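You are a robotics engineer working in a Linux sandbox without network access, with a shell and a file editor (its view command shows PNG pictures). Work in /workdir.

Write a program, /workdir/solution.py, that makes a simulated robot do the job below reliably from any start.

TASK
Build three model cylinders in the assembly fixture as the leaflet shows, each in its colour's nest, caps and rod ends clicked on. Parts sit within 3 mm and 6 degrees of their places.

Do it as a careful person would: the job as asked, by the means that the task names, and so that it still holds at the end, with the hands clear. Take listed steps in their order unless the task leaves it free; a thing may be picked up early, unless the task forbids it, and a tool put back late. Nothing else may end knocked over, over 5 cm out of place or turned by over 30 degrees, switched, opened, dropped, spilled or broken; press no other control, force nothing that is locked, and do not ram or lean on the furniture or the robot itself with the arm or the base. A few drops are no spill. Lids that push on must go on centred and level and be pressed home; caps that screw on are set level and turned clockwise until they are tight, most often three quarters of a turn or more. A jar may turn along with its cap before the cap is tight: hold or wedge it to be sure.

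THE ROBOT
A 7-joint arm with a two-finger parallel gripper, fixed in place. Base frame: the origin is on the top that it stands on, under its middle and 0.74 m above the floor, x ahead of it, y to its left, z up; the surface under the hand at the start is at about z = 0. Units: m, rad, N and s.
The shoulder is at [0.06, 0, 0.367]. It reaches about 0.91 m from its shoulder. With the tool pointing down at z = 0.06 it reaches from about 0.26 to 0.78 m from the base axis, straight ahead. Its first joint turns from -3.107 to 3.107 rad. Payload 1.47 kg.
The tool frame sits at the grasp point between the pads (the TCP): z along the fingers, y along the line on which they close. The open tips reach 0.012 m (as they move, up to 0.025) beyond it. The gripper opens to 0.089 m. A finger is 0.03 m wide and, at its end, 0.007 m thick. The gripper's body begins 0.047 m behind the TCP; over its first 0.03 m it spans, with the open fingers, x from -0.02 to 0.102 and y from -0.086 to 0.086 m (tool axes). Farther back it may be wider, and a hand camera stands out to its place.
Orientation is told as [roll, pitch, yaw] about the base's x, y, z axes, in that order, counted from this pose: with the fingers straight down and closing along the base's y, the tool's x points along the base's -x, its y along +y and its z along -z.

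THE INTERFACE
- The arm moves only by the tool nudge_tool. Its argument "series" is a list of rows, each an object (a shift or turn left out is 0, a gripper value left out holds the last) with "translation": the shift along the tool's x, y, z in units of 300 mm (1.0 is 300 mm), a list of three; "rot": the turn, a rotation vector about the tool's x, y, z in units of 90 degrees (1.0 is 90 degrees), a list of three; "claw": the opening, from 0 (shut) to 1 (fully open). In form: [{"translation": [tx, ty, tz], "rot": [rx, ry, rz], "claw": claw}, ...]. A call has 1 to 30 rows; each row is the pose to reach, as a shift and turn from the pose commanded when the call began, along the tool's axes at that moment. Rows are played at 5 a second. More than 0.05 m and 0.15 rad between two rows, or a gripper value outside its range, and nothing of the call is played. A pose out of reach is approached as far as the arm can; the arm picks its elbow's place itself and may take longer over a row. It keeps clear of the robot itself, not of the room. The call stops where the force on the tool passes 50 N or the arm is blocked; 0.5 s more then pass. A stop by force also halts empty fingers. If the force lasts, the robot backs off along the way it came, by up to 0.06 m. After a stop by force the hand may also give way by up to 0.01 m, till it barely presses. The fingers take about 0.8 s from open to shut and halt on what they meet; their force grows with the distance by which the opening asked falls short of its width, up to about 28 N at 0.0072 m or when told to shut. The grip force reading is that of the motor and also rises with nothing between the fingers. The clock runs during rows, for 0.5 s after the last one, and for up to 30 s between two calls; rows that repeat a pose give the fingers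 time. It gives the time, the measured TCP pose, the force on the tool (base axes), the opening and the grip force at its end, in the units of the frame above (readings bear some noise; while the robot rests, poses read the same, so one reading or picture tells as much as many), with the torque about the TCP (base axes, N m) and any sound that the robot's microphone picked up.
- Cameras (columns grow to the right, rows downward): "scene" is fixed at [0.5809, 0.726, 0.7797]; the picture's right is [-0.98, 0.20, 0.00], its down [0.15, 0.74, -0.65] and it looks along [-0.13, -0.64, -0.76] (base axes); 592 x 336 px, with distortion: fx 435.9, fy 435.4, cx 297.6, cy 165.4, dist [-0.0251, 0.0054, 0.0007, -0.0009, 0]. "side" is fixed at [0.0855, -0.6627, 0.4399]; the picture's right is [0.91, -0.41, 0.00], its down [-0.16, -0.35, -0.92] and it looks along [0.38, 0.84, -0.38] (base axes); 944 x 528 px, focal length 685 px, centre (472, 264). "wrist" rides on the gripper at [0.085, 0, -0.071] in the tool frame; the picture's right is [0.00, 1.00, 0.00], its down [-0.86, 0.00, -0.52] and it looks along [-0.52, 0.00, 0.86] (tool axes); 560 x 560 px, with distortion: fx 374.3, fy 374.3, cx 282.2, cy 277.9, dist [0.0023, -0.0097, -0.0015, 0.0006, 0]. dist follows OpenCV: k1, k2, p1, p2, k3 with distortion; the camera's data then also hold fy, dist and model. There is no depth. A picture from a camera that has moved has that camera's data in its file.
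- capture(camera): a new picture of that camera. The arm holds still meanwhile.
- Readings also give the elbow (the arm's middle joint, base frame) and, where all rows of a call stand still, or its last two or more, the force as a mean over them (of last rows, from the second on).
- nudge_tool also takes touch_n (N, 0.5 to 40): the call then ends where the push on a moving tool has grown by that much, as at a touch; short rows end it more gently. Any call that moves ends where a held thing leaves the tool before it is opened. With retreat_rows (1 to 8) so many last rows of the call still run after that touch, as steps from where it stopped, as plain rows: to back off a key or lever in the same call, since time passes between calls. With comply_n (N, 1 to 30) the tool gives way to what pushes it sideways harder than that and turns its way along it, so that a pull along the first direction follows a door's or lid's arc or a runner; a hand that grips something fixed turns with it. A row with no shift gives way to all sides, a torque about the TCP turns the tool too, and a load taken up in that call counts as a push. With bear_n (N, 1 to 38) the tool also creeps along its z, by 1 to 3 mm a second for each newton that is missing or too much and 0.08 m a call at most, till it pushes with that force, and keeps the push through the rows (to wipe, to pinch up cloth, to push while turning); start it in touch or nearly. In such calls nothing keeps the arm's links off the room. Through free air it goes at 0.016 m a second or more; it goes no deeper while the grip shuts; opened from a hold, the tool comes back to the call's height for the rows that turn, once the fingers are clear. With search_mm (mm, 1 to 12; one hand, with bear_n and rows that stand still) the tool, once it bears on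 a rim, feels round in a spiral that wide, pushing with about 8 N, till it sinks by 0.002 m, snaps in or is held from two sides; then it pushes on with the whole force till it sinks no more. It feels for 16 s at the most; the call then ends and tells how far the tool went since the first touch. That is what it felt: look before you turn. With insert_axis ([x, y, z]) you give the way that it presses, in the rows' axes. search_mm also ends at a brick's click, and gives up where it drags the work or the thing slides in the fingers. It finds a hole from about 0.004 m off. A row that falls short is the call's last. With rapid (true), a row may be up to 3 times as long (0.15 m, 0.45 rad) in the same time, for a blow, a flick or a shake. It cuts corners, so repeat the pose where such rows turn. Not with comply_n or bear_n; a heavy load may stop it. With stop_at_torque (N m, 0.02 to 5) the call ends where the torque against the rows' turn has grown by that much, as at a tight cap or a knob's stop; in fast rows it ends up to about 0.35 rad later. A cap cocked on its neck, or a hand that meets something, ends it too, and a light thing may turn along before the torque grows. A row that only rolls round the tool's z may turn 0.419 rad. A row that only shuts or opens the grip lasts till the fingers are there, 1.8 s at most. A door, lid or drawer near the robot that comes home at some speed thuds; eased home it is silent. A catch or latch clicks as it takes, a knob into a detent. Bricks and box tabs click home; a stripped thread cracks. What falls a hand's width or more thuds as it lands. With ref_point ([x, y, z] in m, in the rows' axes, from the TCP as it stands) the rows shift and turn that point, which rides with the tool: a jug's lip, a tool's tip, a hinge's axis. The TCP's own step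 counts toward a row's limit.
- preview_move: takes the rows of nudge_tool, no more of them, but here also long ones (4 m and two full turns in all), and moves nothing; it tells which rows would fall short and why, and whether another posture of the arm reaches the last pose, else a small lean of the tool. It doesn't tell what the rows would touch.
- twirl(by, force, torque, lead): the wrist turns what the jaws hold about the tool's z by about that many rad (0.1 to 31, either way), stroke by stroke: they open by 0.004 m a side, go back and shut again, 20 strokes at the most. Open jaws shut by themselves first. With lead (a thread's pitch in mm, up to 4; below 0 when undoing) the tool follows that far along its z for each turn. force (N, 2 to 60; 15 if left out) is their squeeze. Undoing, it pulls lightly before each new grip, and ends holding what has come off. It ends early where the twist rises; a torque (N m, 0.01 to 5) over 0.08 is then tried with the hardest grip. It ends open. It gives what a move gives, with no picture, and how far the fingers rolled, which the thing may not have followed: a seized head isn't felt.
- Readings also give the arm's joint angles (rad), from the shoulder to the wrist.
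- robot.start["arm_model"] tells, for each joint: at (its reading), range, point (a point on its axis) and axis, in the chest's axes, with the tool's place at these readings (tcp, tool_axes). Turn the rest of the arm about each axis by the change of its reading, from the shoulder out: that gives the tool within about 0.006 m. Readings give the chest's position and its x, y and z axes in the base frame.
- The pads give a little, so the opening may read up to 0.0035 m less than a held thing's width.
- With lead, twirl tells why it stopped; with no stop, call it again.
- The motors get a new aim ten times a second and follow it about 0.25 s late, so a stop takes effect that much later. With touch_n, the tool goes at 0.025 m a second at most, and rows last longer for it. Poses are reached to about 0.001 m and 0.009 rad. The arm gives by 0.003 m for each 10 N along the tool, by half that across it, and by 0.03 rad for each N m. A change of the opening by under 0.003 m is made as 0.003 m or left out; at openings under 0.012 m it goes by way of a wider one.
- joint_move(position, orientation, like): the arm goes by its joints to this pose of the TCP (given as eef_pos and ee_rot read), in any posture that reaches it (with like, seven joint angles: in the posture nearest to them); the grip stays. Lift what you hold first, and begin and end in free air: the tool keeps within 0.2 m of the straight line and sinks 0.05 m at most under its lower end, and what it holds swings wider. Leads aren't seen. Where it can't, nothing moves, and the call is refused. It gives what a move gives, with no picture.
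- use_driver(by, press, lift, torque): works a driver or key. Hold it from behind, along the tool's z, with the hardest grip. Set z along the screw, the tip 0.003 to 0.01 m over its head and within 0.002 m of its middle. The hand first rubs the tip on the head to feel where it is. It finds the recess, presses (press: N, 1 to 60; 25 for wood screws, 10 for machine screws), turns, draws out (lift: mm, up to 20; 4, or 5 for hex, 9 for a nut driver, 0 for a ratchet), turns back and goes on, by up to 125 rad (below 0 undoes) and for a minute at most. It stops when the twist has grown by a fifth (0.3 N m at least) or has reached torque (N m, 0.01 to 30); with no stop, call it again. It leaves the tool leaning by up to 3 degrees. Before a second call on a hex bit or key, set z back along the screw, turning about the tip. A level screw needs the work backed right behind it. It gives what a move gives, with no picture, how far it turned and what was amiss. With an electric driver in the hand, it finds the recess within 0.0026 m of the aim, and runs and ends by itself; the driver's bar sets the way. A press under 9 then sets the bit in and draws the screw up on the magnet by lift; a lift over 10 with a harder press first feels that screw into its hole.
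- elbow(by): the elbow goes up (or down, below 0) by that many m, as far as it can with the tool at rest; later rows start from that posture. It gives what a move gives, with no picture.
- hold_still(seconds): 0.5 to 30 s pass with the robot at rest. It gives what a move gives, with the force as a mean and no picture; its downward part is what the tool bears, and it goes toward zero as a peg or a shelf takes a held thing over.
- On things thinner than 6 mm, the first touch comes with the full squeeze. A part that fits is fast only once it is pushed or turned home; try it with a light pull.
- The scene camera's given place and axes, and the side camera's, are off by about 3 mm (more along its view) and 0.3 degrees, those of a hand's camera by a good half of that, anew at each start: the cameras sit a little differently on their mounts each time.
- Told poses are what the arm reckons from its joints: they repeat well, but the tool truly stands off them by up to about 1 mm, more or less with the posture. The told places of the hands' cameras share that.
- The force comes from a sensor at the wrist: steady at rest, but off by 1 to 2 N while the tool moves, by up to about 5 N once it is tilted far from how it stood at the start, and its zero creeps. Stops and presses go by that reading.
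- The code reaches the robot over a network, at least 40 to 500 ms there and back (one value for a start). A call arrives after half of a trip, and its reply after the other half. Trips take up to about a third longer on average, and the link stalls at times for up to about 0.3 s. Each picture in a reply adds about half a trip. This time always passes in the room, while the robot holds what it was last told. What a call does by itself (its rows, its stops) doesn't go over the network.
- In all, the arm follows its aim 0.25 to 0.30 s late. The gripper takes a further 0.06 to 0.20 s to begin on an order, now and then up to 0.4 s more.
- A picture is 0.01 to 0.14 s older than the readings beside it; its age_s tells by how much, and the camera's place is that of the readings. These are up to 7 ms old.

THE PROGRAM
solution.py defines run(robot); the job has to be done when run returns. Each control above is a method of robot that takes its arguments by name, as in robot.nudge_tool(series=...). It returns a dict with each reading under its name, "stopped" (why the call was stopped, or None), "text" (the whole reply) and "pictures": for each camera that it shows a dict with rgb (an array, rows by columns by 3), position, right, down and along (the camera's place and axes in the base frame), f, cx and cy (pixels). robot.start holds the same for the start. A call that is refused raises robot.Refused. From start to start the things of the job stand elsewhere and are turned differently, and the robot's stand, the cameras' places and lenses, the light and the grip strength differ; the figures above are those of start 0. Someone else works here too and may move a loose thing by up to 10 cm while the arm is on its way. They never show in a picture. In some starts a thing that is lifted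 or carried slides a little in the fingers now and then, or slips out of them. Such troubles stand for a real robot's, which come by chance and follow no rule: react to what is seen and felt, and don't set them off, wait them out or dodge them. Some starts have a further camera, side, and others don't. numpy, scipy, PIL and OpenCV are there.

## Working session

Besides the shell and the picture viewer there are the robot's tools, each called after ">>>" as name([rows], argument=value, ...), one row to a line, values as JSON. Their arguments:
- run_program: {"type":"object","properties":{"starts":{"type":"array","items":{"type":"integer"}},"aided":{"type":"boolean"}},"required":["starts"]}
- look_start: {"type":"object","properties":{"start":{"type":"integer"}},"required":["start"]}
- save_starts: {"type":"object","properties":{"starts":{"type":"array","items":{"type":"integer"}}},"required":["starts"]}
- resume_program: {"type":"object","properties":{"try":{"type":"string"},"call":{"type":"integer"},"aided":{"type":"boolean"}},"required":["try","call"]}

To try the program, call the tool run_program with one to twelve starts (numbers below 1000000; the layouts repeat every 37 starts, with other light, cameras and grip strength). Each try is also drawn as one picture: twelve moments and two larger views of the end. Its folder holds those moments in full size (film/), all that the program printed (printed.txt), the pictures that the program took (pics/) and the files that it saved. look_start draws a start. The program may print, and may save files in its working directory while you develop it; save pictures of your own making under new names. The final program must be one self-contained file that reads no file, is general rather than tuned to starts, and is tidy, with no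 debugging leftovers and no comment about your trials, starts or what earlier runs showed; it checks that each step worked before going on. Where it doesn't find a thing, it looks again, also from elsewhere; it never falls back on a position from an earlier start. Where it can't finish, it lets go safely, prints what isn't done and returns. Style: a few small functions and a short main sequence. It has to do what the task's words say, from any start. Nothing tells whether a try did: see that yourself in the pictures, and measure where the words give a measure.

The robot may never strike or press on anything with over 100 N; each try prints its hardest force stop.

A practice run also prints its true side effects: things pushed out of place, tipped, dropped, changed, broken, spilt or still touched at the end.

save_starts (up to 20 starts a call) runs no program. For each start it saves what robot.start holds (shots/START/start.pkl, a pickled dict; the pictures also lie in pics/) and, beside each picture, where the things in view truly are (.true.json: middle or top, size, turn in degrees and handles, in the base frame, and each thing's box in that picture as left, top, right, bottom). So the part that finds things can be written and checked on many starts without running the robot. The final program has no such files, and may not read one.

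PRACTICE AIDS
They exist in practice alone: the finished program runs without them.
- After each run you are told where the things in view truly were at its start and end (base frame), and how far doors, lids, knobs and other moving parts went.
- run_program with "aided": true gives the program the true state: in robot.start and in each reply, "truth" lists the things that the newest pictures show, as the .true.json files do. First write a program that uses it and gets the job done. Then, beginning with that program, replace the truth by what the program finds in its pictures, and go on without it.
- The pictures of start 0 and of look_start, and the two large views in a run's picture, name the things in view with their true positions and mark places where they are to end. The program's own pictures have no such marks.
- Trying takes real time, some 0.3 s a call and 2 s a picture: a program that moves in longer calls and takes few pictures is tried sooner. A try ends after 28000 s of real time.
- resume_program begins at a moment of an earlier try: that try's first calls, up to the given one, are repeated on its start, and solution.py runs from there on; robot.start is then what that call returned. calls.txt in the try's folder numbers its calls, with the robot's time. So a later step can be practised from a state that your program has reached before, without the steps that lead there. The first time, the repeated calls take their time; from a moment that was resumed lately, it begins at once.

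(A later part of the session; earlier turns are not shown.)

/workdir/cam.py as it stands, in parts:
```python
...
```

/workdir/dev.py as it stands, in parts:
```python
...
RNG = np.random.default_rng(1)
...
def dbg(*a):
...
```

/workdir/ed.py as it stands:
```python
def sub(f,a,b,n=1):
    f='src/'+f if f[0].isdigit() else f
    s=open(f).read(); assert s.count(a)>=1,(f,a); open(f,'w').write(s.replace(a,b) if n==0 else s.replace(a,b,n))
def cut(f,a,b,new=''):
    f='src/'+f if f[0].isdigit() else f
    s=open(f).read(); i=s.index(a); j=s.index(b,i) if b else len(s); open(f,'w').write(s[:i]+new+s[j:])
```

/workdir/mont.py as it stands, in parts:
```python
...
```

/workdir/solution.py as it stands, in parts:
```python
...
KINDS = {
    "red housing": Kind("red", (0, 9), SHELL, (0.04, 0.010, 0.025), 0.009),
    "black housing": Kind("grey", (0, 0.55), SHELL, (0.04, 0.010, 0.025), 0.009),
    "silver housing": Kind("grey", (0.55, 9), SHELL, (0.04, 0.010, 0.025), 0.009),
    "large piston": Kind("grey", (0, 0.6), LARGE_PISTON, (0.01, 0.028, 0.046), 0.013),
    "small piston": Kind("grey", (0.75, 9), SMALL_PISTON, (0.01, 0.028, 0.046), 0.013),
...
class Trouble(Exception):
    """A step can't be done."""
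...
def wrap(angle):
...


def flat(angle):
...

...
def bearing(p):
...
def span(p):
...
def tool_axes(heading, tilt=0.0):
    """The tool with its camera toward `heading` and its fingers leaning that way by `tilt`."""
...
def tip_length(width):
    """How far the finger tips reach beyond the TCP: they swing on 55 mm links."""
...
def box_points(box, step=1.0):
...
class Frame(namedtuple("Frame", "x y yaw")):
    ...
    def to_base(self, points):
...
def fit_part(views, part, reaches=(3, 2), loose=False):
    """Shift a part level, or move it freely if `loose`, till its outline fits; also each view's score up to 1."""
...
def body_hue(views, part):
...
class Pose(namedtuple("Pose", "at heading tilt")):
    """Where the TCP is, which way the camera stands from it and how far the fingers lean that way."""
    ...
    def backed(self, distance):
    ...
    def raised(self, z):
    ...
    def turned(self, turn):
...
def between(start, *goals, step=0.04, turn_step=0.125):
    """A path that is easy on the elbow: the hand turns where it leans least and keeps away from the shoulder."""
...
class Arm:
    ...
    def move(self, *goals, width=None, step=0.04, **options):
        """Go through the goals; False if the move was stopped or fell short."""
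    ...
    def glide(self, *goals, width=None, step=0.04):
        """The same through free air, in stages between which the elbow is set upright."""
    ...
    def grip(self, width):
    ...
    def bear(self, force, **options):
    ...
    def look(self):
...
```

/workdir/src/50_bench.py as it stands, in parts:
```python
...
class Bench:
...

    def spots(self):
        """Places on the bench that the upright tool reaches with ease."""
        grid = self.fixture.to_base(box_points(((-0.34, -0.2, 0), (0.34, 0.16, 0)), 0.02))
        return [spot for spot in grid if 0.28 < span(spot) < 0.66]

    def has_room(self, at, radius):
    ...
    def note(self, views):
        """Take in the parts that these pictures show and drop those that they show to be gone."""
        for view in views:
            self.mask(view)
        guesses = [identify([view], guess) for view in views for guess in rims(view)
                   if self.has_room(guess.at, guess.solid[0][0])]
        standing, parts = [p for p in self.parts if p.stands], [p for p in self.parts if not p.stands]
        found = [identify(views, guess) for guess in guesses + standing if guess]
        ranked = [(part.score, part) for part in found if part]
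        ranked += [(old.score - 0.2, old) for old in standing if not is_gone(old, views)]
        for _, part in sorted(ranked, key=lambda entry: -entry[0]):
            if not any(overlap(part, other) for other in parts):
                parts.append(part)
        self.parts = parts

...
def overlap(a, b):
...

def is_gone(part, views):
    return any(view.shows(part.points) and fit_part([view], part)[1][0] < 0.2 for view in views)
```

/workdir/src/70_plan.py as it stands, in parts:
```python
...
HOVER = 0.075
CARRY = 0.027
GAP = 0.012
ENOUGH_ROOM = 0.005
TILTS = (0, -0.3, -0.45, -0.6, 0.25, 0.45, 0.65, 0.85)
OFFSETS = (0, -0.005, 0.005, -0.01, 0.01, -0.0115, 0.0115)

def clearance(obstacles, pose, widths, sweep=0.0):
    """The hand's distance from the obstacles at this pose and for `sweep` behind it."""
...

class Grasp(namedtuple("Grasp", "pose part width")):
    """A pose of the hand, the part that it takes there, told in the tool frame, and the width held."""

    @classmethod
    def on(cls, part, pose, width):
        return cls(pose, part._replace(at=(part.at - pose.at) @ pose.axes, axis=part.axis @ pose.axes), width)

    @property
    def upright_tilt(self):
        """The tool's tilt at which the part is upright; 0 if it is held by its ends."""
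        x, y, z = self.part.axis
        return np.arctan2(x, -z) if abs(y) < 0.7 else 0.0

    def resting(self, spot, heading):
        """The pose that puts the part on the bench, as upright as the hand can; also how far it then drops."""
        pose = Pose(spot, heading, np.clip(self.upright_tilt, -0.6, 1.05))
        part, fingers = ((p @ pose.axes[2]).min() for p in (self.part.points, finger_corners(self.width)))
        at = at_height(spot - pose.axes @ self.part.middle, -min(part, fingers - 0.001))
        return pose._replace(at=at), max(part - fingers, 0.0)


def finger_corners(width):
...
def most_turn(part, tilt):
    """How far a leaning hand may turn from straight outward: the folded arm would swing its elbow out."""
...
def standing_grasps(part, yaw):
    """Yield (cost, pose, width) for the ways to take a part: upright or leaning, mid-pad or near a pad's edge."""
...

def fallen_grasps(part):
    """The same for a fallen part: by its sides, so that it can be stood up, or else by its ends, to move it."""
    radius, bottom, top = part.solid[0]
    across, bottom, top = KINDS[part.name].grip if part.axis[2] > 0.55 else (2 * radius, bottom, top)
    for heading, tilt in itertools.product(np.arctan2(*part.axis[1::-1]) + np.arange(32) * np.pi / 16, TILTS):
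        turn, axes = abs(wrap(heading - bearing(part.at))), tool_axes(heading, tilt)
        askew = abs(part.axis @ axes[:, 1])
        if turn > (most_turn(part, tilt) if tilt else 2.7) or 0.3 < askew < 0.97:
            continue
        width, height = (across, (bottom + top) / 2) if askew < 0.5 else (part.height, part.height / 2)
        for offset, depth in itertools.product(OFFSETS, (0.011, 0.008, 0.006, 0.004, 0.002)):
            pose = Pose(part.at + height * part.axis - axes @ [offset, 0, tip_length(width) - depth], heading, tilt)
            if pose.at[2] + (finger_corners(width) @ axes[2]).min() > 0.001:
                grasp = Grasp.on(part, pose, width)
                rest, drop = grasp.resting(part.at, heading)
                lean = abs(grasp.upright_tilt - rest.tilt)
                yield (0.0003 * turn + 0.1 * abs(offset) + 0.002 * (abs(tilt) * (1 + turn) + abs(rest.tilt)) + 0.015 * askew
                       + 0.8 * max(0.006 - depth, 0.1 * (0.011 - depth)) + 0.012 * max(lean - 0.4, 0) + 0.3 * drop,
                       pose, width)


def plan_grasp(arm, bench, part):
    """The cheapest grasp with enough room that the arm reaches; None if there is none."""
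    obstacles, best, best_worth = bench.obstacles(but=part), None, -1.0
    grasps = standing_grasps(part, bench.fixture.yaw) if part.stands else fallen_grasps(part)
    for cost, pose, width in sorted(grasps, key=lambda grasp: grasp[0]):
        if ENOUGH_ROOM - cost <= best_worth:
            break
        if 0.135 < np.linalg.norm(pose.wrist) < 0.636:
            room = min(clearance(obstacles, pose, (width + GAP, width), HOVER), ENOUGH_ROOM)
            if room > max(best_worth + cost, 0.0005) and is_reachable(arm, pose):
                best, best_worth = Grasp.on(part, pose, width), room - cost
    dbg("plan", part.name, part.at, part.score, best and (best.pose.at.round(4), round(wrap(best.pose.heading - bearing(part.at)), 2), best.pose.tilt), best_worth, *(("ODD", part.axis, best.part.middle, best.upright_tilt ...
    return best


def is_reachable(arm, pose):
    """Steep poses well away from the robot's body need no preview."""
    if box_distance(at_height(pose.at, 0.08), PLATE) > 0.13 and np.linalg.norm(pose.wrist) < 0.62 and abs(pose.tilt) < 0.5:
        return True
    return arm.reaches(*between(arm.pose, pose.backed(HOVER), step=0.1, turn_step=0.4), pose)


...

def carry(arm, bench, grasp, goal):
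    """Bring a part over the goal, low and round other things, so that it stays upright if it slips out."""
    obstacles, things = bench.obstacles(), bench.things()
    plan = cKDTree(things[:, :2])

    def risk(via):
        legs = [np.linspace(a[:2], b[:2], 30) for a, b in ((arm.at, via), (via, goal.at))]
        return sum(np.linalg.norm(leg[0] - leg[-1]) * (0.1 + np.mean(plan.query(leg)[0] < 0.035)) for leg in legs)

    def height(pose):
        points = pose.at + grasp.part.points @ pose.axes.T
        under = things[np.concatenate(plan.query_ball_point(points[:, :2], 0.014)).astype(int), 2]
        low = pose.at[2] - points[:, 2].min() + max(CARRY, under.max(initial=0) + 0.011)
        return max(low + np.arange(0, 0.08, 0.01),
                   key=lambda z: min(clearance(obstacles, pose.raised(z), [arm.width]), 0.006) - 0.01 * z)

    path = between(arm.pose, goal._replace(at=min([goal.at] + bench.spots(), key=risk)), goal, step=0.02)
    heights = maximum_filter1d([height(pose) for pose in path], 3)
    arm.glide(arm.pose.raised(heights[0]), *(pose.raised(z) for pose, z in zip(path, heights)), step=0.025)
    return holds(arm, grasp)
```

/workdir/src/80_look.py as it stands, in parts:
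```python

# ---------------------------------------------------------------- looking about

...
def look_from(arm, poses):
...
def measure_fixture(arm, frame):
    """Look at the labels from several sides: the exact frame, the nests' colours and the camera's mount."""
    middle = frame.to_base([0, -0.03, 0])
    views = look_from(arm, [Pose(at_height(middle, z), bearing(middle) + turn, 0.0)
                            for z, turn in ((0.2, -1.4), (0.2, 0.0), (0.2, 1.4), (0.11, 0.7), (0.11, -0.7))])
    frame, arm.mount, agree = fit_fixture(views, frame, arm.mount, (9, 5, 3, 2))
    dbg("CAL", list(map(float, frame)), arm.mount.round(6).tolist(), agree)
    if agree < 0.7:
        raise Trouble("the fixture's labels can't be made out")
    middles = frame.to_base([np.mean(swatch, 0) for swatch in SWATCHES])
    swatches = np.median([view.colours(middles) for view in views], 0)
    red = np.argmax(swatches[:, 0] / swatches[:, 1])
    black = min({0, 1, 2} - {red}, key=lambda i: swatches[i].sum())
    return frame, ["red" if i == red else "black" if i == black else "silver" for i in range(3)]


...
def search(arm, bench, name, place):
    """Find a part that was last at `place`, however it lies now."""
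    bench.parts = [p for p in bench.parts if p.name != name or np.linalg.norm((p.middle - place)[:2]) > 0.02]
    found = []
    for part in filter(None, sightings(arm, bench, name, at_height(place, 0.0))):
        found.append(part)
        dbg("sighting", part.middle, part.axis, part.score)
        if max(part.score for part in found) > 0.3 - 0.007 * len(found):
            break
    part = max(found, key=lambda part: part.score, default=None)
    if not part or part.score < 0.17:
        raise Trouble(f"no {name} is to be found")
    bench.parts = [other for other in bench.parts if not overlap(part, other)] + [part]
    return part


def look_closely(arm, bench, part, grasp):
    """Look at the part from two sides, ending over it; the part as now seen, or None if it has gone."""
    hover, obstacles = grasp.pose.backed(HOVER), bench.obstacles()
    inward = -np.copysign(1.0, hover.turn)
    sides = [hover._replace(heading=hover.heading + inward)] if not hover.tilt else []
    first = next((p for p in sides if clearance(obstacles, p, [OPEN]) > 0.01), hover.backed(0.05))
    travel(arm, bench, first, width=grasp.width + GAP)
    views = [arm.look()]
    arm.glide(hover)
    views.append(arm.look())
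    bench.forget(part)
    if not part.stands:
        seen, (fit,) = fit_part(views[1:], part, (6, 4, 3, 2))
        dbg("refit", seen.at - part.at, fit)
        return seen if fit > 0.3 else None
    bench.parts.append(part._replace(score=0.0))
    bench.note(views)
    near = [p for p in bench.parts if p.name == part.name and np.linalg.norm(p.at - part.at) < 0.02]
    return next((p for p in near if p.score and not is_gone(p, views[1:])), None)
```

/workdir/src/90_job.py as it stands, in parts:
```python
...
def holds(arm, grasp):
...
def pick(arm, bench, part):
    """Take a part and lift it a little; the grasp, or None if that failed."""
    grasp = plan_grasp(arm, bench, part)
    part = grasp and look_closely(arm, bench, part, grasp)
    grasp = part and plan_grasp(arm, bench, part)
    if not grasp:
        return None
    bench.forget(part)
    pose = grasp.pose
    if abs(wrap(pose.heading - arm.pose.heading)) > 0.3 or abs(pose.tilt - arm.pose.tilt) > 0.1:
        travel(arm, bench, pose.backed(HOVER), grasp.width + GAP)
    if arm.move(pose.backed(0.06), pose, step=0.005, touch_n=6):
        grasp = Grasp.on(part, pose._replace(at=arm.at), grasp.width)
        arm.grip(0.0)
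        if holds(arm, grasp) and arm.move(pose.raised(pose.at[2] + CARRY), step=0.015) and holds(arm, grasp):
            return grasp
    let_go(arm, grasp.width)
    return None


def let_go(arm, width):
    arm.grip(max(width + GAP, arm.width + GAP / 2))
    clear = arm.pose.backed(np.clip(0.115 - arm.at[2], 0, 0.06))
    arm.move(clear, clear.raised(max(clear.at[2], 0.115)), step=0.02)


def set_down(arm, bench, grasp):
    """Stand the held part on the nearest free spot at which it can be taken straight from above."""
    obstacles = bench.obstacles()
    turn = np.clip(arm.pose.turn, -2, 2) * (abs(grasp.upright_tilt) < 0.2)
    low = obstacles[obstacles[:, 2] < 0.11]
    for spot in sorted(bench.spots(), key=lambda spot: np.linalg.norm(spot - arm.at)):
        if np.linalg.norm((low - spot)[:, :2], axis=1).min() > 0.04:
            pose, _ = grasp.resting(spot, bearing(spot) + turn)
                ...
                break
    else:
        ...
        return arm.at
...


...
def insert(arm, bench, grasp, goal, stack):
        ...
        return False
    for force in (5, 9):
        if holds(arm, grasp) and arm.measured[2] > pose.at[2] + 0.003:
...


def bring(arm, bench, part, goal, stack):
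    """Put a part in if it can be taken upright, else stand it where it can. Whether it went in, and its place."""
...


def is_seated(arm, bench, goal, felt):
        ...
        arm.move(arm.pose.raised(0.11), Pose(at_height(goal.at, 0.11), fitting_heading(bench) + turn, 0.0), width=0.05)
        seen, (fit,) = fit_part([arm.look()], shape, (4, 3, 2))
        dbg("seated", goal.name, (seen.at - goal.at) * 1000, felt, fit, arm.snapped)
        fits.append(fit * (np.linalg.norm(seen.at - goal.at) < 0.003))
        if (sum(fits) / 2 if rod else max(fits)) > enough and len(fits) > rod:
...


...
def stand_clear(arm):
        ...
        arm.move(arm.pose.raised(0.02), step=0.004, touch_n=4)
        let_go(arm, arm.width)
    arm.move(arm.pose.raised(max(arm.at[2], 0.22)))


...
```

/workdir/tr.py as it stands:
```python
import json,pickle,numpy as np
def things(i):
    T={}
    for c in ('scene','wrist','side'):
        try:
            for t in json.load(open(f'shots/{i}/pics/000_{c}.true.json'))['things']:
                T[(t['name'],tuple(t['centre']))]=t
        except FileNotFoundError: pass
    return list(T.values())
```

```bash
cd /workdir; cat off.py; ls runs/027_start2 runs/023_start4 | head -30; cat runs/023_start4/printed.txt | tail -5; grep -h CAL runs/02[3-7]*/log.txt runs/019*/log.txt
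```

```text
"""offline helpers: exec the program's source, load the views of a run"""
import glob,re,json,numpy as np,cv2
from cam import load
from tr import things
from mont import mont
exec(''.join(open(f).read() for f in sorted(glob.glob('/workdir/src/[0-9]*.py'))))
def dbg(*a): pass
def cal(r):
    for f in ('log.txt','printed.txt'):
        try: t=open(r+'/'+f).read()
        except FileNotFoundError: continue
        m=re.search(r'CAL (\[.*?\]) (\[.*?\])',t)
        if m: return Frame(*json.loads(m[1])),np.array(json.loads(m[2]))
def run_survey(r,n=8):
    fr,mount=cal(r)
    return fr,[View(load(f),mount,OPEN) for f in sorted(glob.glob(r+'/pics/*wrist.png'))[-n:]]
RUNS=sorted(glob.glob('runs/009*')+glob.glob('runs/010*'),key=lambda r:int(r.split('start')[1]))
def num(r): return int(r.split('start')[1])%37
def bgr(v): return np.clip(v.rgb,0,255).astype(np.uint8)[:,:,::-1].copy()
def dots(im,v,P,col=(0,255,0),r=0):
    for u in v.project(np.asarray(P)): cv2.circle(im,tuple(np.round(u).astype(int).tolist()),r,col,-1)
def calls(r):
    """{call number: (who, view)} for captures of a dev run, with the gripper width then"""
    fr,mount=cal(r); w=OPEN; out={}
    for l in open(r+'/log.txt'):
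        m=re.search(r' w([0-9.]+) g',l)
        if m: w=float(m[1])
        m=re.match(r'(\d+) capture #\d+ (\S+)',l)
        if m: out[int(m[1])]=(m[2],w)
    return out
def view(r,n):
    C=calls(r); F=sorted(glob.glob(r+"/pics/*wrist.png"),key=lambda f:int(f.split("/")[-1].split("_")[0]))[-len(C):]
    return View(load(F[list(C).index(n)]),cal(r)[1],C[n][1])
def zoom(v,at,part=None,half=0.04,size=360,txt='',mask=True):
    c=np.array(at); u=v.project(c); h=half*374/np.linalg.norm(v.eye-c); k=size/2/h
    im=bgr(v)
    if mask: im[v.free==0]=im[v.free==0]//2+np.array([0,0,50],np.uint8)
    im=cv2.warpAffine(im,np.array([[1/k,0,u[0]-h],[0,1/k,u[1]-h]]),(size,size),flags=cv2.INTER_CUBIC|cv2.WARP_INVERSE_MAP)
    if part:
        P,T=outline(part,v.eye); f,n,w=v.edges(P,T,2.5); px=v.project(P); ms=abs(((f-px)*n).sum(1))
        for p,m_,w_ in zip((px-u+h)*k,ms,w): cv2.circle(im,tuple(np.round(p).astype(int).tolist()),1,(0,255,0) if m_<1.2 and w_>0.5 else (0,255,255) if m_<1.2 and w_>0.1 else (0,0,255),-1)
    cv2.putText(im,txt,(2,14),0,0.5,(255,255,0)); return im
def sheet(ims,n=5,f='pics/l.png'):
    ims=list(ims)
    while len(ims)%n: ims.append(0*ims[0])
    cv2.imwrite(f,np.vstack([np.hstack(ims[i:i+n]) for i in range(0,len(ims),n)]))
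runs/023_start4:
calls.txt
film
film.png
log.txt
pics
printed.txt
solution.py

runs/027_start2:
calls.txt
film
film.png
log.txt
pics
printed.txt
solution.py
## CAL [0.44943825648038094, 0.2226876257094677, -0.0019432864130231758] [0.001022, 0.000566, 0.001047, 0.000203, 0.001413, 0.001266] 0.9538000226020813
## CAL [0.44951733677777017, 0.17722307571626555, 3.1410468014475055] [0.00011, -0.000651, 0.002162, 0.001809, -0.00045, -0.000102] 0.9871000051498413
## CAL [0.475799683990388, 0.16009413773433911, 3.925332414981533] [0.001577, 0.001959, -0.001876, 0.003736, -0.000921, -8.5e-05] 0.9848999977111816
## CAL [0.43993671604561224, 0.054619405889832925, 3.9353818633342903] [0.001988, -0.000107, -0.004417, 0.005534, -0.000229, 0.008526] 0.9606999754905701
## CAL [0.4500725353061552, 0.22239818344229592, -0.0018633138654383591] [-0.001354, -0.000758, -0.002924, -0.000274, 0.004003, 1e-05] 0.9869999885559082
## CAL [0.4760121175272842, 0.08969863972581002, 3.9226287188154805] [-0.00098, -0.00036, 0.000484, 0.003028, 0.000339, -0.00039] 0.9742000102996826
## CAL [0.44945605672829997, 0.17725340865756176, 3.1364133641559127] [-0.000311, -2e-05, -0.000182, 0.001489, -0.001238, -0.000696] 0.9977999925613403
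## CAL [0.47598648540671873, 0.1602034765207551, 3.9259834652509995] [0.001276, 0.001569, -0.002001, 0.005275, -0.002428, -5.5e-05] 0.9871000051498413
## CAL [0.4495961140255005, 0.17738419386064752, 3.138272205830548] [-0.001214, 0.000431, -0.000381, -0.000487, -0.004505, 0.000149] 0.9355000257492065
## CAL [0.47586721630923545, 0.16013063023327526, 3.925298829922973] [0.001783, 0.001827, -0.001884, 0.004105, -0.000316, 1.8e-05] 0.9839000105857849
## CAL [0.449201760583171, -0.22294341601511172, 3.140382420603381] [-0.001305, 0.000987, 0.002694, 0.002202, 0.000489, 5.3e-05] 0.9750000238418579
## CAL [0.47574741846462537, 0.16123601596631687, 3.929385312121306] [-0.002342, 8.1e-05, -0.00203, 0.000413, -0.005745, -0.000755] 0.9842000007629395
## CAL [0.44910198212193064, 0.17739991505923505, 3.1237198367410404] [-0.000584, 3.6e-05, -9.1e-05, 0.000757, 0.000754, -0.013059] 0.9419000148773193
## CAL [0.4760401628064103, 0.08969418142973823, 3.922820824526128] [-0.000706, -0.000116, 0.000546, 0.002476, 0.001316, 5.2e-05] 0.9763000011444092
## CAL [0.47580682910777206, 0.08990616359983471, 3.9254052325698163] [-0.000784, -0.000445, -0.000776, 0.000946, -0.004191, -0.000744] 0.9688000082969666
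## CAL [0.5103105752082321, 0.1260218058304017, 3.9238272562261023] [-0.000766, 0.003023, -0.003058, -0.002807, -0.001817, -0.000504] 0.9312000274658203
## CAL [0.4494179829343577, 0.22265062046697484, -0.002375276248941723] [0.000516, 0.000614, 0.000815, 0.000298, -0.00056, -2.3e-05] 0.9848999977111816
## CAL [0.47543630627679584, 0.08971857320680293, 3.9278969108039923] [0.00218, -0.000623, -0.000474, 0.001494, -0.001105, 0.000393] 0.9817000031471252
```

```bash
cd /workdir; cat tr.py; python3 -c "
from tr import things
for i in (0,2,5):
    print(i,[(t['name']) for t in things(i)])
"; cat ev.py; cat el.py
```

```text
import json,pickle,numpy as np
def things(i):
    T={}
    for c in ('scene','wrist','side'):
        try:
            for t in json.load(open(f'shots/{i}/pics/000_{c}.true.json'))['things']:
                T[(t['name'],tuple(t['centre']))]=t
        except FileNotFoundError: pass
    return list(T.values())
0 ['red housing', 'large piston', 'short spring', 'black housing', 'small piston', 'short spring', 'silver housing', 'large piston', 'short spring', 'blue cap', 'rod end', 'blue cap', 'rod end', 'blue cap', 'rod end']
2 ['red housing', 'large piston', 'short spring', 'black housing', 'small piston', 'short spring', 'silver housing', 'large piston', 'short spring', 'blue cap', 'rod end', 'blue cap', 'rod end', 'blue cap', 'rod end', 'leaflet']
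5 ['red housing', 'large piston', 'short spring', 'black housing', 'small piston', 'short spring', 'silver housing', 'large piston', 'short spring', 'blue cap', 'rod end', 'blue cap', 'rod end', 'blue cap', 'rod end', 'leaflet']
"""events of a run, compactly"""
import sys,re,json,numpy as np
NM={'spring':'short spring','cap':'blue cap'}
r='runs/'+sys.argv[1]; lo=int(sys.argv[2]) if len(sys.argv)>2 else 0; hi=int(sys.argv[3]) if len(sys.argv)>3 else 1e9
n=0;T=[];name='';last=''
for l in open(r+'/log.txt'):
    m=re.match(r'(\d+) ',l)
    if m: n=int(m[1])
    if l.startswith('#T'): T=json.loads(l[3:])+(T if 'look_round' in last else []); T=T[:45]
    if m and 'capture' in l: last=l
    if l.startswith('## SEARCH'): name=re.match(r'## SEARCH ([a-z ]+) \[',l)[1]; spot=np.array(json.loads(l[l.index('['):]))
    if not lo<=n<=hi: continue
    if m:
        for k in ('heard: thud','blocked','passed 50','force on the tool passed','fall short'):
            if k in l and 'preview' not in l: print(n,'!!',k)
    elif l.startswith('## STEP'): print(n,l[3:].strip())
    elif l.startswith('## located'):
        c=eval(l[11:]); tr=sorted([(t[1],t[2]) for t in T if t[0]==NM.get(name,name)],key=lambda t:np.linalg.norm(np.array(t[0])-(c[0][0] if c else spot)))[:1]
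        d=[x for x in c[1:] if np.linalg.norm(np.subtract(x[0],c[0][0]))>0.003 or abs(x[1]-c[0][1])>30][:1]
        print('  ',n,'found',str(c[:1]).replace(' ',''),'true',str(tr).replace(' ',''),'next',[x[1:] for x in d])
    elif l.startswith('## plan') and ('ODD' in l or 'None' in l):
        print('  ',n,re.sub(r'np.float64|array| ','',l[l.index(']')+8:].strip())[:150])
    elif l.startswith('## rest'): print('  ',n,'rest tilt',l.split()[-1])
    elif l.startswith('## refit') and float(l.split()[-1])<0.5: print('  ',n,l[3:].strip())
    elif l.startswith('## seated') and (l.split()[-3]=='False' or float(l.split()[-2])<0.56): print('  ',n,'seated',*l.split()[-3:-1])
    elif l.startswith('## INJECT'): print('  ',n,l[3:].strip())
import sys,re,json,glob,numpy as np,collections
def rows(r):
    for l in open(r+'/log.txt'):
        m=re.match(r'(\d+) t\S+ (\w+) (\S+) .*? ?p(\[.*?\]) r(\[.*?\]) F.* q(\[.*?\]) e(\[.*?\])',l)
        if m: yield int(m[1]),m[2],m[3],*(np.array(json.loads(m[k])) for k in (4,5,6,7))
if __name__=='__main__':
  for r in sorted(sum([glob.glob('runs/'+a+'*') for a in sys.argv[1:]],[])):
    R=list(rows(r))[4:]
    b=[np.arctan2(x[3][1],x[3][0]-.06) for x in R]
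    back=[(x[6][0]-.06)*np.cos(a)+x[6][1]*np.sin(a) for x,a in zip(R,b)]; side=[-(x[6][0]-.06)*np.sin(a)+x[6][1]*np.cos(a) for x,a in zip(R,b)]
    i,j,k=np.argmin(back),np.argmax(np.abs(side)),np.argmin([x[6][1] for x in R])
    print(r[5:],'back %.3f @%d %s | side %.3f @%d %s | miny %.3f @%d minx %.3f'%(back[i],R[i][0],R[i][2][5:],side[j],R[j][0],R[j][2][5:],R[k][6][1],R[k][0],min(x[6][0] for x in R)), 'elbows',sum(x[1]=='elbow' for x in R))
```

```bash
cd /workdir; cp -r src src_v3; cat > e1.py <<'EOF'
from ed import *
# calibration: views from both ends of the row fix the fixture's direction
cut('80_look.py','    middle = frame.to_base([0, -0.03, 0])','    frame, arm.mount, agree',
'''    stations = [(frame.to_base([x, -0.03, z]), turn) for x, z, turn in (
        (0, 0.2, -1.4), (0, 0.2, 0), (0, 0.2, 1.4), (0, 0.11, 0.7), (0.08, 0.12, 0), (-0.08, 0.12, 0), (0, 0.11, -0.7))]
    views = look_from(arm, [Pose(at, bearing(frame.to_base([0, 0, 0])) + turn, 0.0) for at, turn in stations])
''')
# bench
sub('50_bench.py','''    def spots(self):
        """Places on the bench that the upright tool reaches with ease."""
        grid = self.fixture.to_base(box_points(((-0.34, -0.2, 0), (0.34, 0.16, 0)), 0.02))
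        return [spot for spot in grid if 0.28 < span(spot) < 0.66]
''','''    def spots(self, tilt):
        """Places on the bench that the tool reaches with ease, both upright and with this tilt."""
        grid = self.fixture.to_base(box_points(((-0.34, -0.2, 0), (0.34, 0.16, 0)), 0.02))
        nearest, farthest = np.interp(tilt, [0, 0.6], [0.28, 0.45]), np.interp(tilt, [-0.6, 0], [0.52, 0.66])
        return [spot for spot in grid if nearest < span(spot) < farthest]
''')
sub('50_bench.py','''            if not any(overlap(part, other) for other in parts):''','''            if not any(rules_out(other, part) for other in parts):''')
sub('50_bench.py','''def is_gone(''','''def rules_out(part, other):
    """Two parts can't stand in one place, but a fallen one may lean on another that was well seen."""
    return overlap(part, other) and (part.stands or other.name == part.name or other.score < 0.4)


def is_gone(''')
sub('80_look.py','if not overlap(part, other)] + [part]','if not rules_out(part, other)] + [part]')
# travel / carry
sub('70_plan.py','''    obstacles = bench.obstacles()
    for z in (0.13,''','''    obstacles = bench.obstacles()
    if arm.at[2] < 0.09:
        arm.move(arm.pose.raised(0.1), step=0.02)
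    for z in (0.13,''')
cut('70_plan.py','def carry(',None,'''def carry(arm, bench, grasp, goal, margin=0.011):
    """Bring a part over the goal, low and round other things, so that it stays upright if it slips out."""
    obstacles, things = bench.obstacles(), bench.things()
    plan = cKDTree(things[:, :2])

    def risk(via):
        legs = [np.linspace(a[:2], b[:2], 30) for a, b in ((arm.at, via), (via, goal.at))]
        return sum(np.linalg.norm(leg[0] - leg[-1]) * (0.1 + np.mean(plan.query(leg)[0] < 0.035)) for leg in legs)

    def height(pose):
        points = pose.at + grasp.part.points @ pose.axes.T
        under = things[np.concatenate(plan.query_ball_point(points[:, :2], margin + 0.003)).astype(int), 2]
        low = pose.at[2] - points[:, 2].min() + max(CARRY, under.max(initial=0) + margin)
        return max(low + np.arange(0, 0.08, 0.01),
                   key=lambda z: min(clearance(obstacles, pose.raised(z), [arm.width]), 0.006) - 0.01 * z)

    tilt = min(arm.pose.tilt, goal.tilt, key=abs)
    via = Pose(min([goal.at] + bench.spots(tilt), key=risk), 0.0, tilt).turned(goal.turn)
    path = between(arm.pose, via, goal, step=0.02)
    heights = maximum_filter1d([height(pose) for pose in path], 3)
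    lifted = heights[0] < arm.at[2] + 0.008 or arm.move(arm.pose.raised(heights[0]), step=0.015)
    return lifted and arm.glide(*(pose.raised(z) for pose, z in zip(path, heights)), step=0.025) and holds(arm, grasp)
''')
cut('90_job.py','def set_down(','# ------','''def resting_poses(arm, bench, grasp):
    """Yield poses that stand the held part on free spots, the nearest first."""
    obstacles, tilt = bench.obstacles(), grasp.upright_tilt
    turn, low = np.clip(arm.pose.turn, -2, 2) * (abs(tilt) < 0.2), obstacles[obstacles[:, 2] < 0.11]
    for spot in sorted(bench.spots(tilt), key=lambda spot: np.linalg.norm(spot - arm.at)):
        if np.linalg.norm((low - spot)[:, :2], axis=1).min() > 0.04:
            pose, _ = grasp.resting(spot, bearing(spot) + turn)
            if clearance(obstacles, pose, [grasp.opening], HOVER) > ENOUGH_ROOM and is_reachable(arm, pose):
                yield pose


def set_down(arm, bench, grasp):
    """Stand the held part where it can be taken straight from above; the place at which it left the hand."""
    for pose in itertools.islice(resting_poses(arm, bench, grasp), 0, 9, 3):
        dbg("rest", pose.at, pose.tilt)
        if carry(arm, bench, grasp, pose, margin=0.02):
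            arm.move(pose.raised(pose.at[2] - 0.001), step=0.003, touch_n=4)
            let_go(arm, grasp.opening)
            return pose.at + pose.axes @ grasp.part.middle
        if not holds(arm, grasp):
            return arm.at
    raise Trouble(f"there is no room to set the {grasp.part.name} down")


''')
# grasps with a narrower opening, and by a lying piston's rod
sub('70_plan.py','''class Grasp(namedtuple("Grasp", "pose part width")):
    """A pose of the hand, the part that it takes there, told in the tool frame, and the width held."""

    @classmethod
    def on(cls, part, pose, width):
        return cls(pose, part._replace(at=(part.at - pose.at) @ pose.axes, axis=part.axis @ pose.axes), width)
''','''class Grasp(namedtuple("Grasp", "pose part width opening")):
    """A pose of the hand, the part that it takes there, told in the tool frame, and the jaws' shut and open width."""

    @classmethod
    def on(cls, part, pose, *widths):
        return cls(pose, part._replace(at=(part.at - pose.at) @ pose.axes, axis=part.axis @ pose.axes), *widths)
''')
cut('70_plan.py','def fallen_grasps(','def is_reachable(','''def fallen_grasps(part):
    """The same for a fallen part: by its sides, so that it can be stood up, or else by its ends, to move it."""
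    (radius, *body), (width, *grip) = part.solid[0], KINDS[part.name].grip
    sides = [(width, np.mean(grip))] * (part.axis[2] > 0.55 or "piston" in part.name)
    sides += [(2 * radius, np.mean(body))] * (part.axis[2] <= 0.55)
    for heading, tilt in itertools.product(np.arctan2(*part.axis[1::-1]) + np.arange(32) * np.pi / 16, TILTS):
        turn, axes = abs(wrap(heading - bearing(part.at))), tool_axes(heading, tilt)
        askew = abs(part.axis @ axes[:, 1])
        if turn > (most_turn(part, tilt) if tilt else 2.7) or 0.3 < askew < 0.97:
            continue
        ease = 0.0003 * turn + 0.002 * abs(tilt) * (1 + turn) + 0.015 * askew
        places = sides if askew < 0.5 else [(part.height, part.height / 2)]
        for (width, height), offset, depth in itertools.product(places, OFFSETS, DEPTHS):
            pose = Pose(part.at + height * part.axis - axes @ [offset, 0, tip_length(width) - depth], heading, tilt)
            if pose.at[2] + (finger_corners(width) @ axes[2]).min() > 0.001:
                grasp = Grasp.on(part, pose, width, width)
                rest, drop = grasp.resting(part.at, heading)
                hold = 0.1 * abs(offset) + 0.8 * max(0.006 - depth, 0.1 * (0.011 - depth)) + 0.04 * height
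                lean = max(abs(grasp.upright_tilt - rest.tilt) - 0.4, 0)
                yield ease + hold + 0.002 * abs(rest.tilt) + 0.012 * lean + 0.3 * drop, pose, width


def plan_grasp(arm, bench, part):
    """The cheapest grasp with enough room that the arm reaches; None if there is none."""
    obstacles, best, best_worth = bench.obstacles(but=part), None, -1.0
    grasps = standing_grasps(part, bench.fixture.yaw) if part.stands else fallen_grasps(part)
    grasps = [(cost + GAP - gap, pose, width, width + gap) for cost, pose, width in grasps for gap in (GAP, GAP / 2)]
    for cost, pose, *widths in sorted(grasps, key=lambda grasp: grasp[0]):
        if ENOUGH_ROOM - cost <= best_worth:
            break
        if 0.135 < np.linalg.norm(pose.wrist) < 0.636:
            room = min(clearance(obstacles, pose, widths, HOVER), ENOUGH_ROOM)
            if room > max(best_worth + cost, 0.0005) and is_reachable(arm, pose):
                best, best_worth = Grasp.on(part, pose, *widths), room - cost
    dbg("plan", part.name, part.at, part.score, best and (best.pose.at.round(4), round(wrap(best.pose.heading - bearing(part.at)), 2), best.pose.tilt), best_worth, *(("ODD", part.axis, best.part.middle, best.upright_tilt, best.width, best.opening) if best and not part.stands else ()))
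    return best


''')
sub('70_plan.py','OFFSETS = (','DEPTHS = (0.011, 0.008, 0.006, 0.004, 0.002)\nOFFSETS = (')
sub('80_look.py','width=grasp.width + GAP','width=grasp.opening')
sub('90_job.py','pose.backed(HOVER), grasp.width + GAP)','pose.backed(HOVER), grasp.opening)')
sub('90_job.py','''    if arm.move(pose.backed(0.06), pose, step=0.005, touch_n=6):
        grasp = Grasp.on(part, pose._replace(at=arm.at), grasp.width)''','''    if arm.move(pose.backed(0.06), pose, width=grasp.opening, step=0.005, touch_n=6):
        grasp = Grasp.on(part, pose._replace(at=arm.at), grasp.width, grasp.opening)''')
sub('90_job.py','''    let_go(arm, grasp.width)
    return None''','''    let_go(arm, grasp.opening)
    return None''')
sub('90_job.py','''def let_go(arm, width):
    arm.grip(max(width + GAP, arm.width + GAP / 2))''','''def let_go(arm, opening):
    arm.grip(max(opening, arm.width + GAP / 2) if arm.reply["grasp_force"] > 10 else opening)''')
cut('90_job.py','    for force in (5, 9):','def bring(','''    arm.move(pose.raised(arm.at[2]), pose.raised(pose.at[2] - 0.0005), step=0.003, touch_n=5)
    dbg("lowered", goal.name, arm.measured[2] - pose.at[2], (arm.measured - pose.at)[:2] * 1000)
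    if holds(arm, grasp) and arm.measured[2] > pose.at[2] + 0.003:
        arm.bear(8, search_mm=3)
        dbg("lowered", goal.name, arm.measured[2] - pose.at[2], (arm.measured - pose.at)[:2] * 1000)
    went_in = holds(arm, grasp) and arm.measured[2] - pose.at[2] < min(0.012, 0.6 * (entry - rest))
    if went_in:
        let_go(arm, grasp.width + GAP)
    return went_in


''')
sub('90_job.py','''        seen, (fit,) = fit_part([arm.look()], shape, (4, 3, 2))
''','''        views = [arm.look()]
        seen, (fit,) = fit_part(views, shape, (4, 3, 2))
''')
sub('90_job.py','''        fits.append(fit * (np.linalg.norm(seen.at - goal.at) < 0.003))''','''        coloured = KINDS[goal.name].hue in ("grey", body_hue(views, goal))
        fits.append(fit * coloured * (np.linalg.norm(seen.at - goal.at) < 0.003))''')
sub('90_job.py','let_go(arm, arm.width)','let_go(arm, arm.width + GAP)')
EOF
python3 e1.py; cat > offset.py <<'EOF'

_insert = insert
def insert(arm, bench, grasp, goal, stack):
    a = RNG.uniform(0, 6.28); d = {"spring": 0.003, "large piston": 0.002, "small piston": 0.002}.get(goal.name, 0.0018) * (DROPS.setdefault((goal.name, tuple(goal.at)), [1, 0, 0, 0, 0, 0, 0, 0, 0, 0, 0, 0]).pop(0))
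    dbg("OFFSET", goal.name, d * flat(a))
    return _insert(arm, bench, grasp, goal._replace(at=goal.at + d * flat(a)), stack)
DROPS = {}
EOF
cat > build.sh <<'EOF'
#!/bin/bash
cd /workdir
if [ "$1" = dev ]; then cat src/[0-9]*.py dev.py > solution.py; else cat src/[0-9]*.py | grep -v '^ *dbg(' > solution.py; fi
[ -n "$2" ] && cat $2.py >> solution.py
python3 -m py_compile solution.py && wc -l solution.py
EOF
./build.sh dev offset
```

```text
1294 solution.py
```

>>> run_program(starts=[2,12], aided=true)

```text
start 2: the program ran to its end; ended at 706 s after 364 calls; force stops 0; side effects: none; picture: runs/028_start2/film.png
truly, at the start (base frame, m): red housing middle [0.422, 0.112, 0.013], turned -62.0 degrees; large piston middle [0.676, 0.336, 0.024], turned 13.0 degrees; short spring middle [0.832, 0.06, 0.006], turned -85.0 degrees; black housing middle [0.525, 0.087, 0.013], turned -155.0 degrees; small piston middle [0.608, 0.244, 0.024], turned -140.0 degrees; short spring middle [0.32, 0.307, 0.006], turned -162.0 degrees; silver housing middle [0.69, 0.093, 0.013], turned -62.0 degrees; large piston middle [0.544, 0.016, 0.024], turned -151.0 degrees; short spring middle [0.46, 0.032, 0.006], turned 29.0 degrees; blue cap middle [0.508, 0.257, 0.006], turned 83.0 degrees; rod end middle [0.309, 0.093, 0.009], turned 2.0 degrees; blue cap middle [0.238, 0.127, 0.006], turned -26.0 degrees; rod end middle [0.251, 0.317, 0.009], turned -127.0 degrees; blue cap middle [0.381, 0.278, 0.006], turned -66.0 degrees; rod end middle [0.168, 0.066, 0.009], turned -21.0 degrees; leaflet middle [0.45, -0.136, 0.133], turned 180.0 degrees
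truly, at the end (base frame, m): red housing middle [0.525, 0.177, 0.022], turned -59.0 degrees; large piston middle [0.525, 0.177, 0.037], turned 77.0 degrees; black housing middle [0.45, 0.176, 0.022], turned -73.0 degrees; small piston middle [0.45, 0.176, 0.037], turned -73.0 degrees; short spring middle [0.451, 0.177, 0.025], turned -125.0 degrees; silver housing middle [0.375, 0.177, 0.022], turned 24.0 degrees; large piston middle [0.375, 0.177, 0.037], turned -53.0 degrees; short spring middle [0.374, 0.176, 0.025], turned 117.0 degrees; blue cap middle [0.45, 0.176, 0.038], turned 98.0 degrees; rod end middle [0.525, 0.177, 0.061], turned 75.0 degrees; blue cap middle [0.375, 0.177, 0.037], turned 27.0 degrees; rod end middle [0.375, 0.177, 0.061], turned -105.0 degrees; blue cap middle [0.525, 0.177, 0.037], turned -14.0 degrees; rod end middle [0.45, 0.176, 0.061], turned 71.0 degrees; leaflet middle [0.45, -0.136, 0.133], turned 180.0 degrees
All three cylinders are built.

start 12: the program ran to its end; ended at 869 s after 394 calls; force stops 0; side effects: none; picture: runs/028_start12/film.png
truly, at the start (base frame, m): red housing middle [0.573, 0.092, 0.013], turned -23.0 degrees; large piston middle [0.766, 0.022, 0.024], turned 141.0 degrees; short spring middle [0.476, -0.154, 0.006], turned -118.0 degrees; black housing middle [0.324, 0.128, 0.013], turned -156.0 degrees; small piston middle [0.612, 0.165, 0.024], turned 23.0 degrees; short spring middle [0.626, 0.303, 0.006], turned -18.0 degrees; silver housing middle [0.438, 0.182, 0.013], turned -167.0 degrees; large piston middle [0.765, 0.146, 0.024], turned -164.0 degrees; short spring middle [0.607, -0.001, 0.006], turned -89.0 degrees; blue cap middle [0.468, -0.004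, 0.006], turned -141.0 degrees; rod end middle [0.249, -0.137, 0.009], turned -115.0 degrees; blue cap middle [0.425, -0.093, 0.006], turned -136.0 degrees; rod end middle [0.495, -0.074, 0.009], turned 67.0 degrees; blue cap middle [0.271, -0.262, 0.006], turned -25.0 degrees; rod end middle [0.406, -0.201, 0.009], turned 41.0 degrees; leaflet middle [0.621, -0.204, 0.133], turned -135.0 degrees
truly, at the end (base frame, m): red housing middle [0.457, 0.072, 0.022], turned -67.0 degrees; large piston middle [0.353, -0.033, 0.037], turned 105.0 degrees; short spring middle [0.405, 0.02, 0.025], turned -156.0 degrees; black housing middle [0.406, 0.02, 0.022], turned 135.0 degrees; small piston middle [0.406, 0.02, 0.037], turned -54.0 degrees; short spring middle [0.457, 0.071, 0.025], turned -85.0 degrees; silver housing middle [0.352, -0.034, 0.022], turned 128.0 degrees; large piston middle [0.458, 0.072, 0.037], turned 159.0 degrees; short spring middle [0.352, -0.035, 0.025], turned -175.0 degrees; blue cap middle [0.352, -0.034, 0.037], turned -142.0 degrees; rod end middle [0.406, 0.02, 0.062], turned -122.0 degrees; blue cap middle [0.406, 0.02, 0.037], turned -168.0 degrees; rod end middle [0.458, 0.072, 0.062], turned -24.0 degrees; blue cap middle [0.457, 0.072, 0.038], turned -17.0 degrees; rod end middle [0.353, -0.033, 0.062], turned 27.0 degrees; leaflet middle [0.621, -0.204, 0.133], turned -135.0 degrees
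All three cylinders are built.
```

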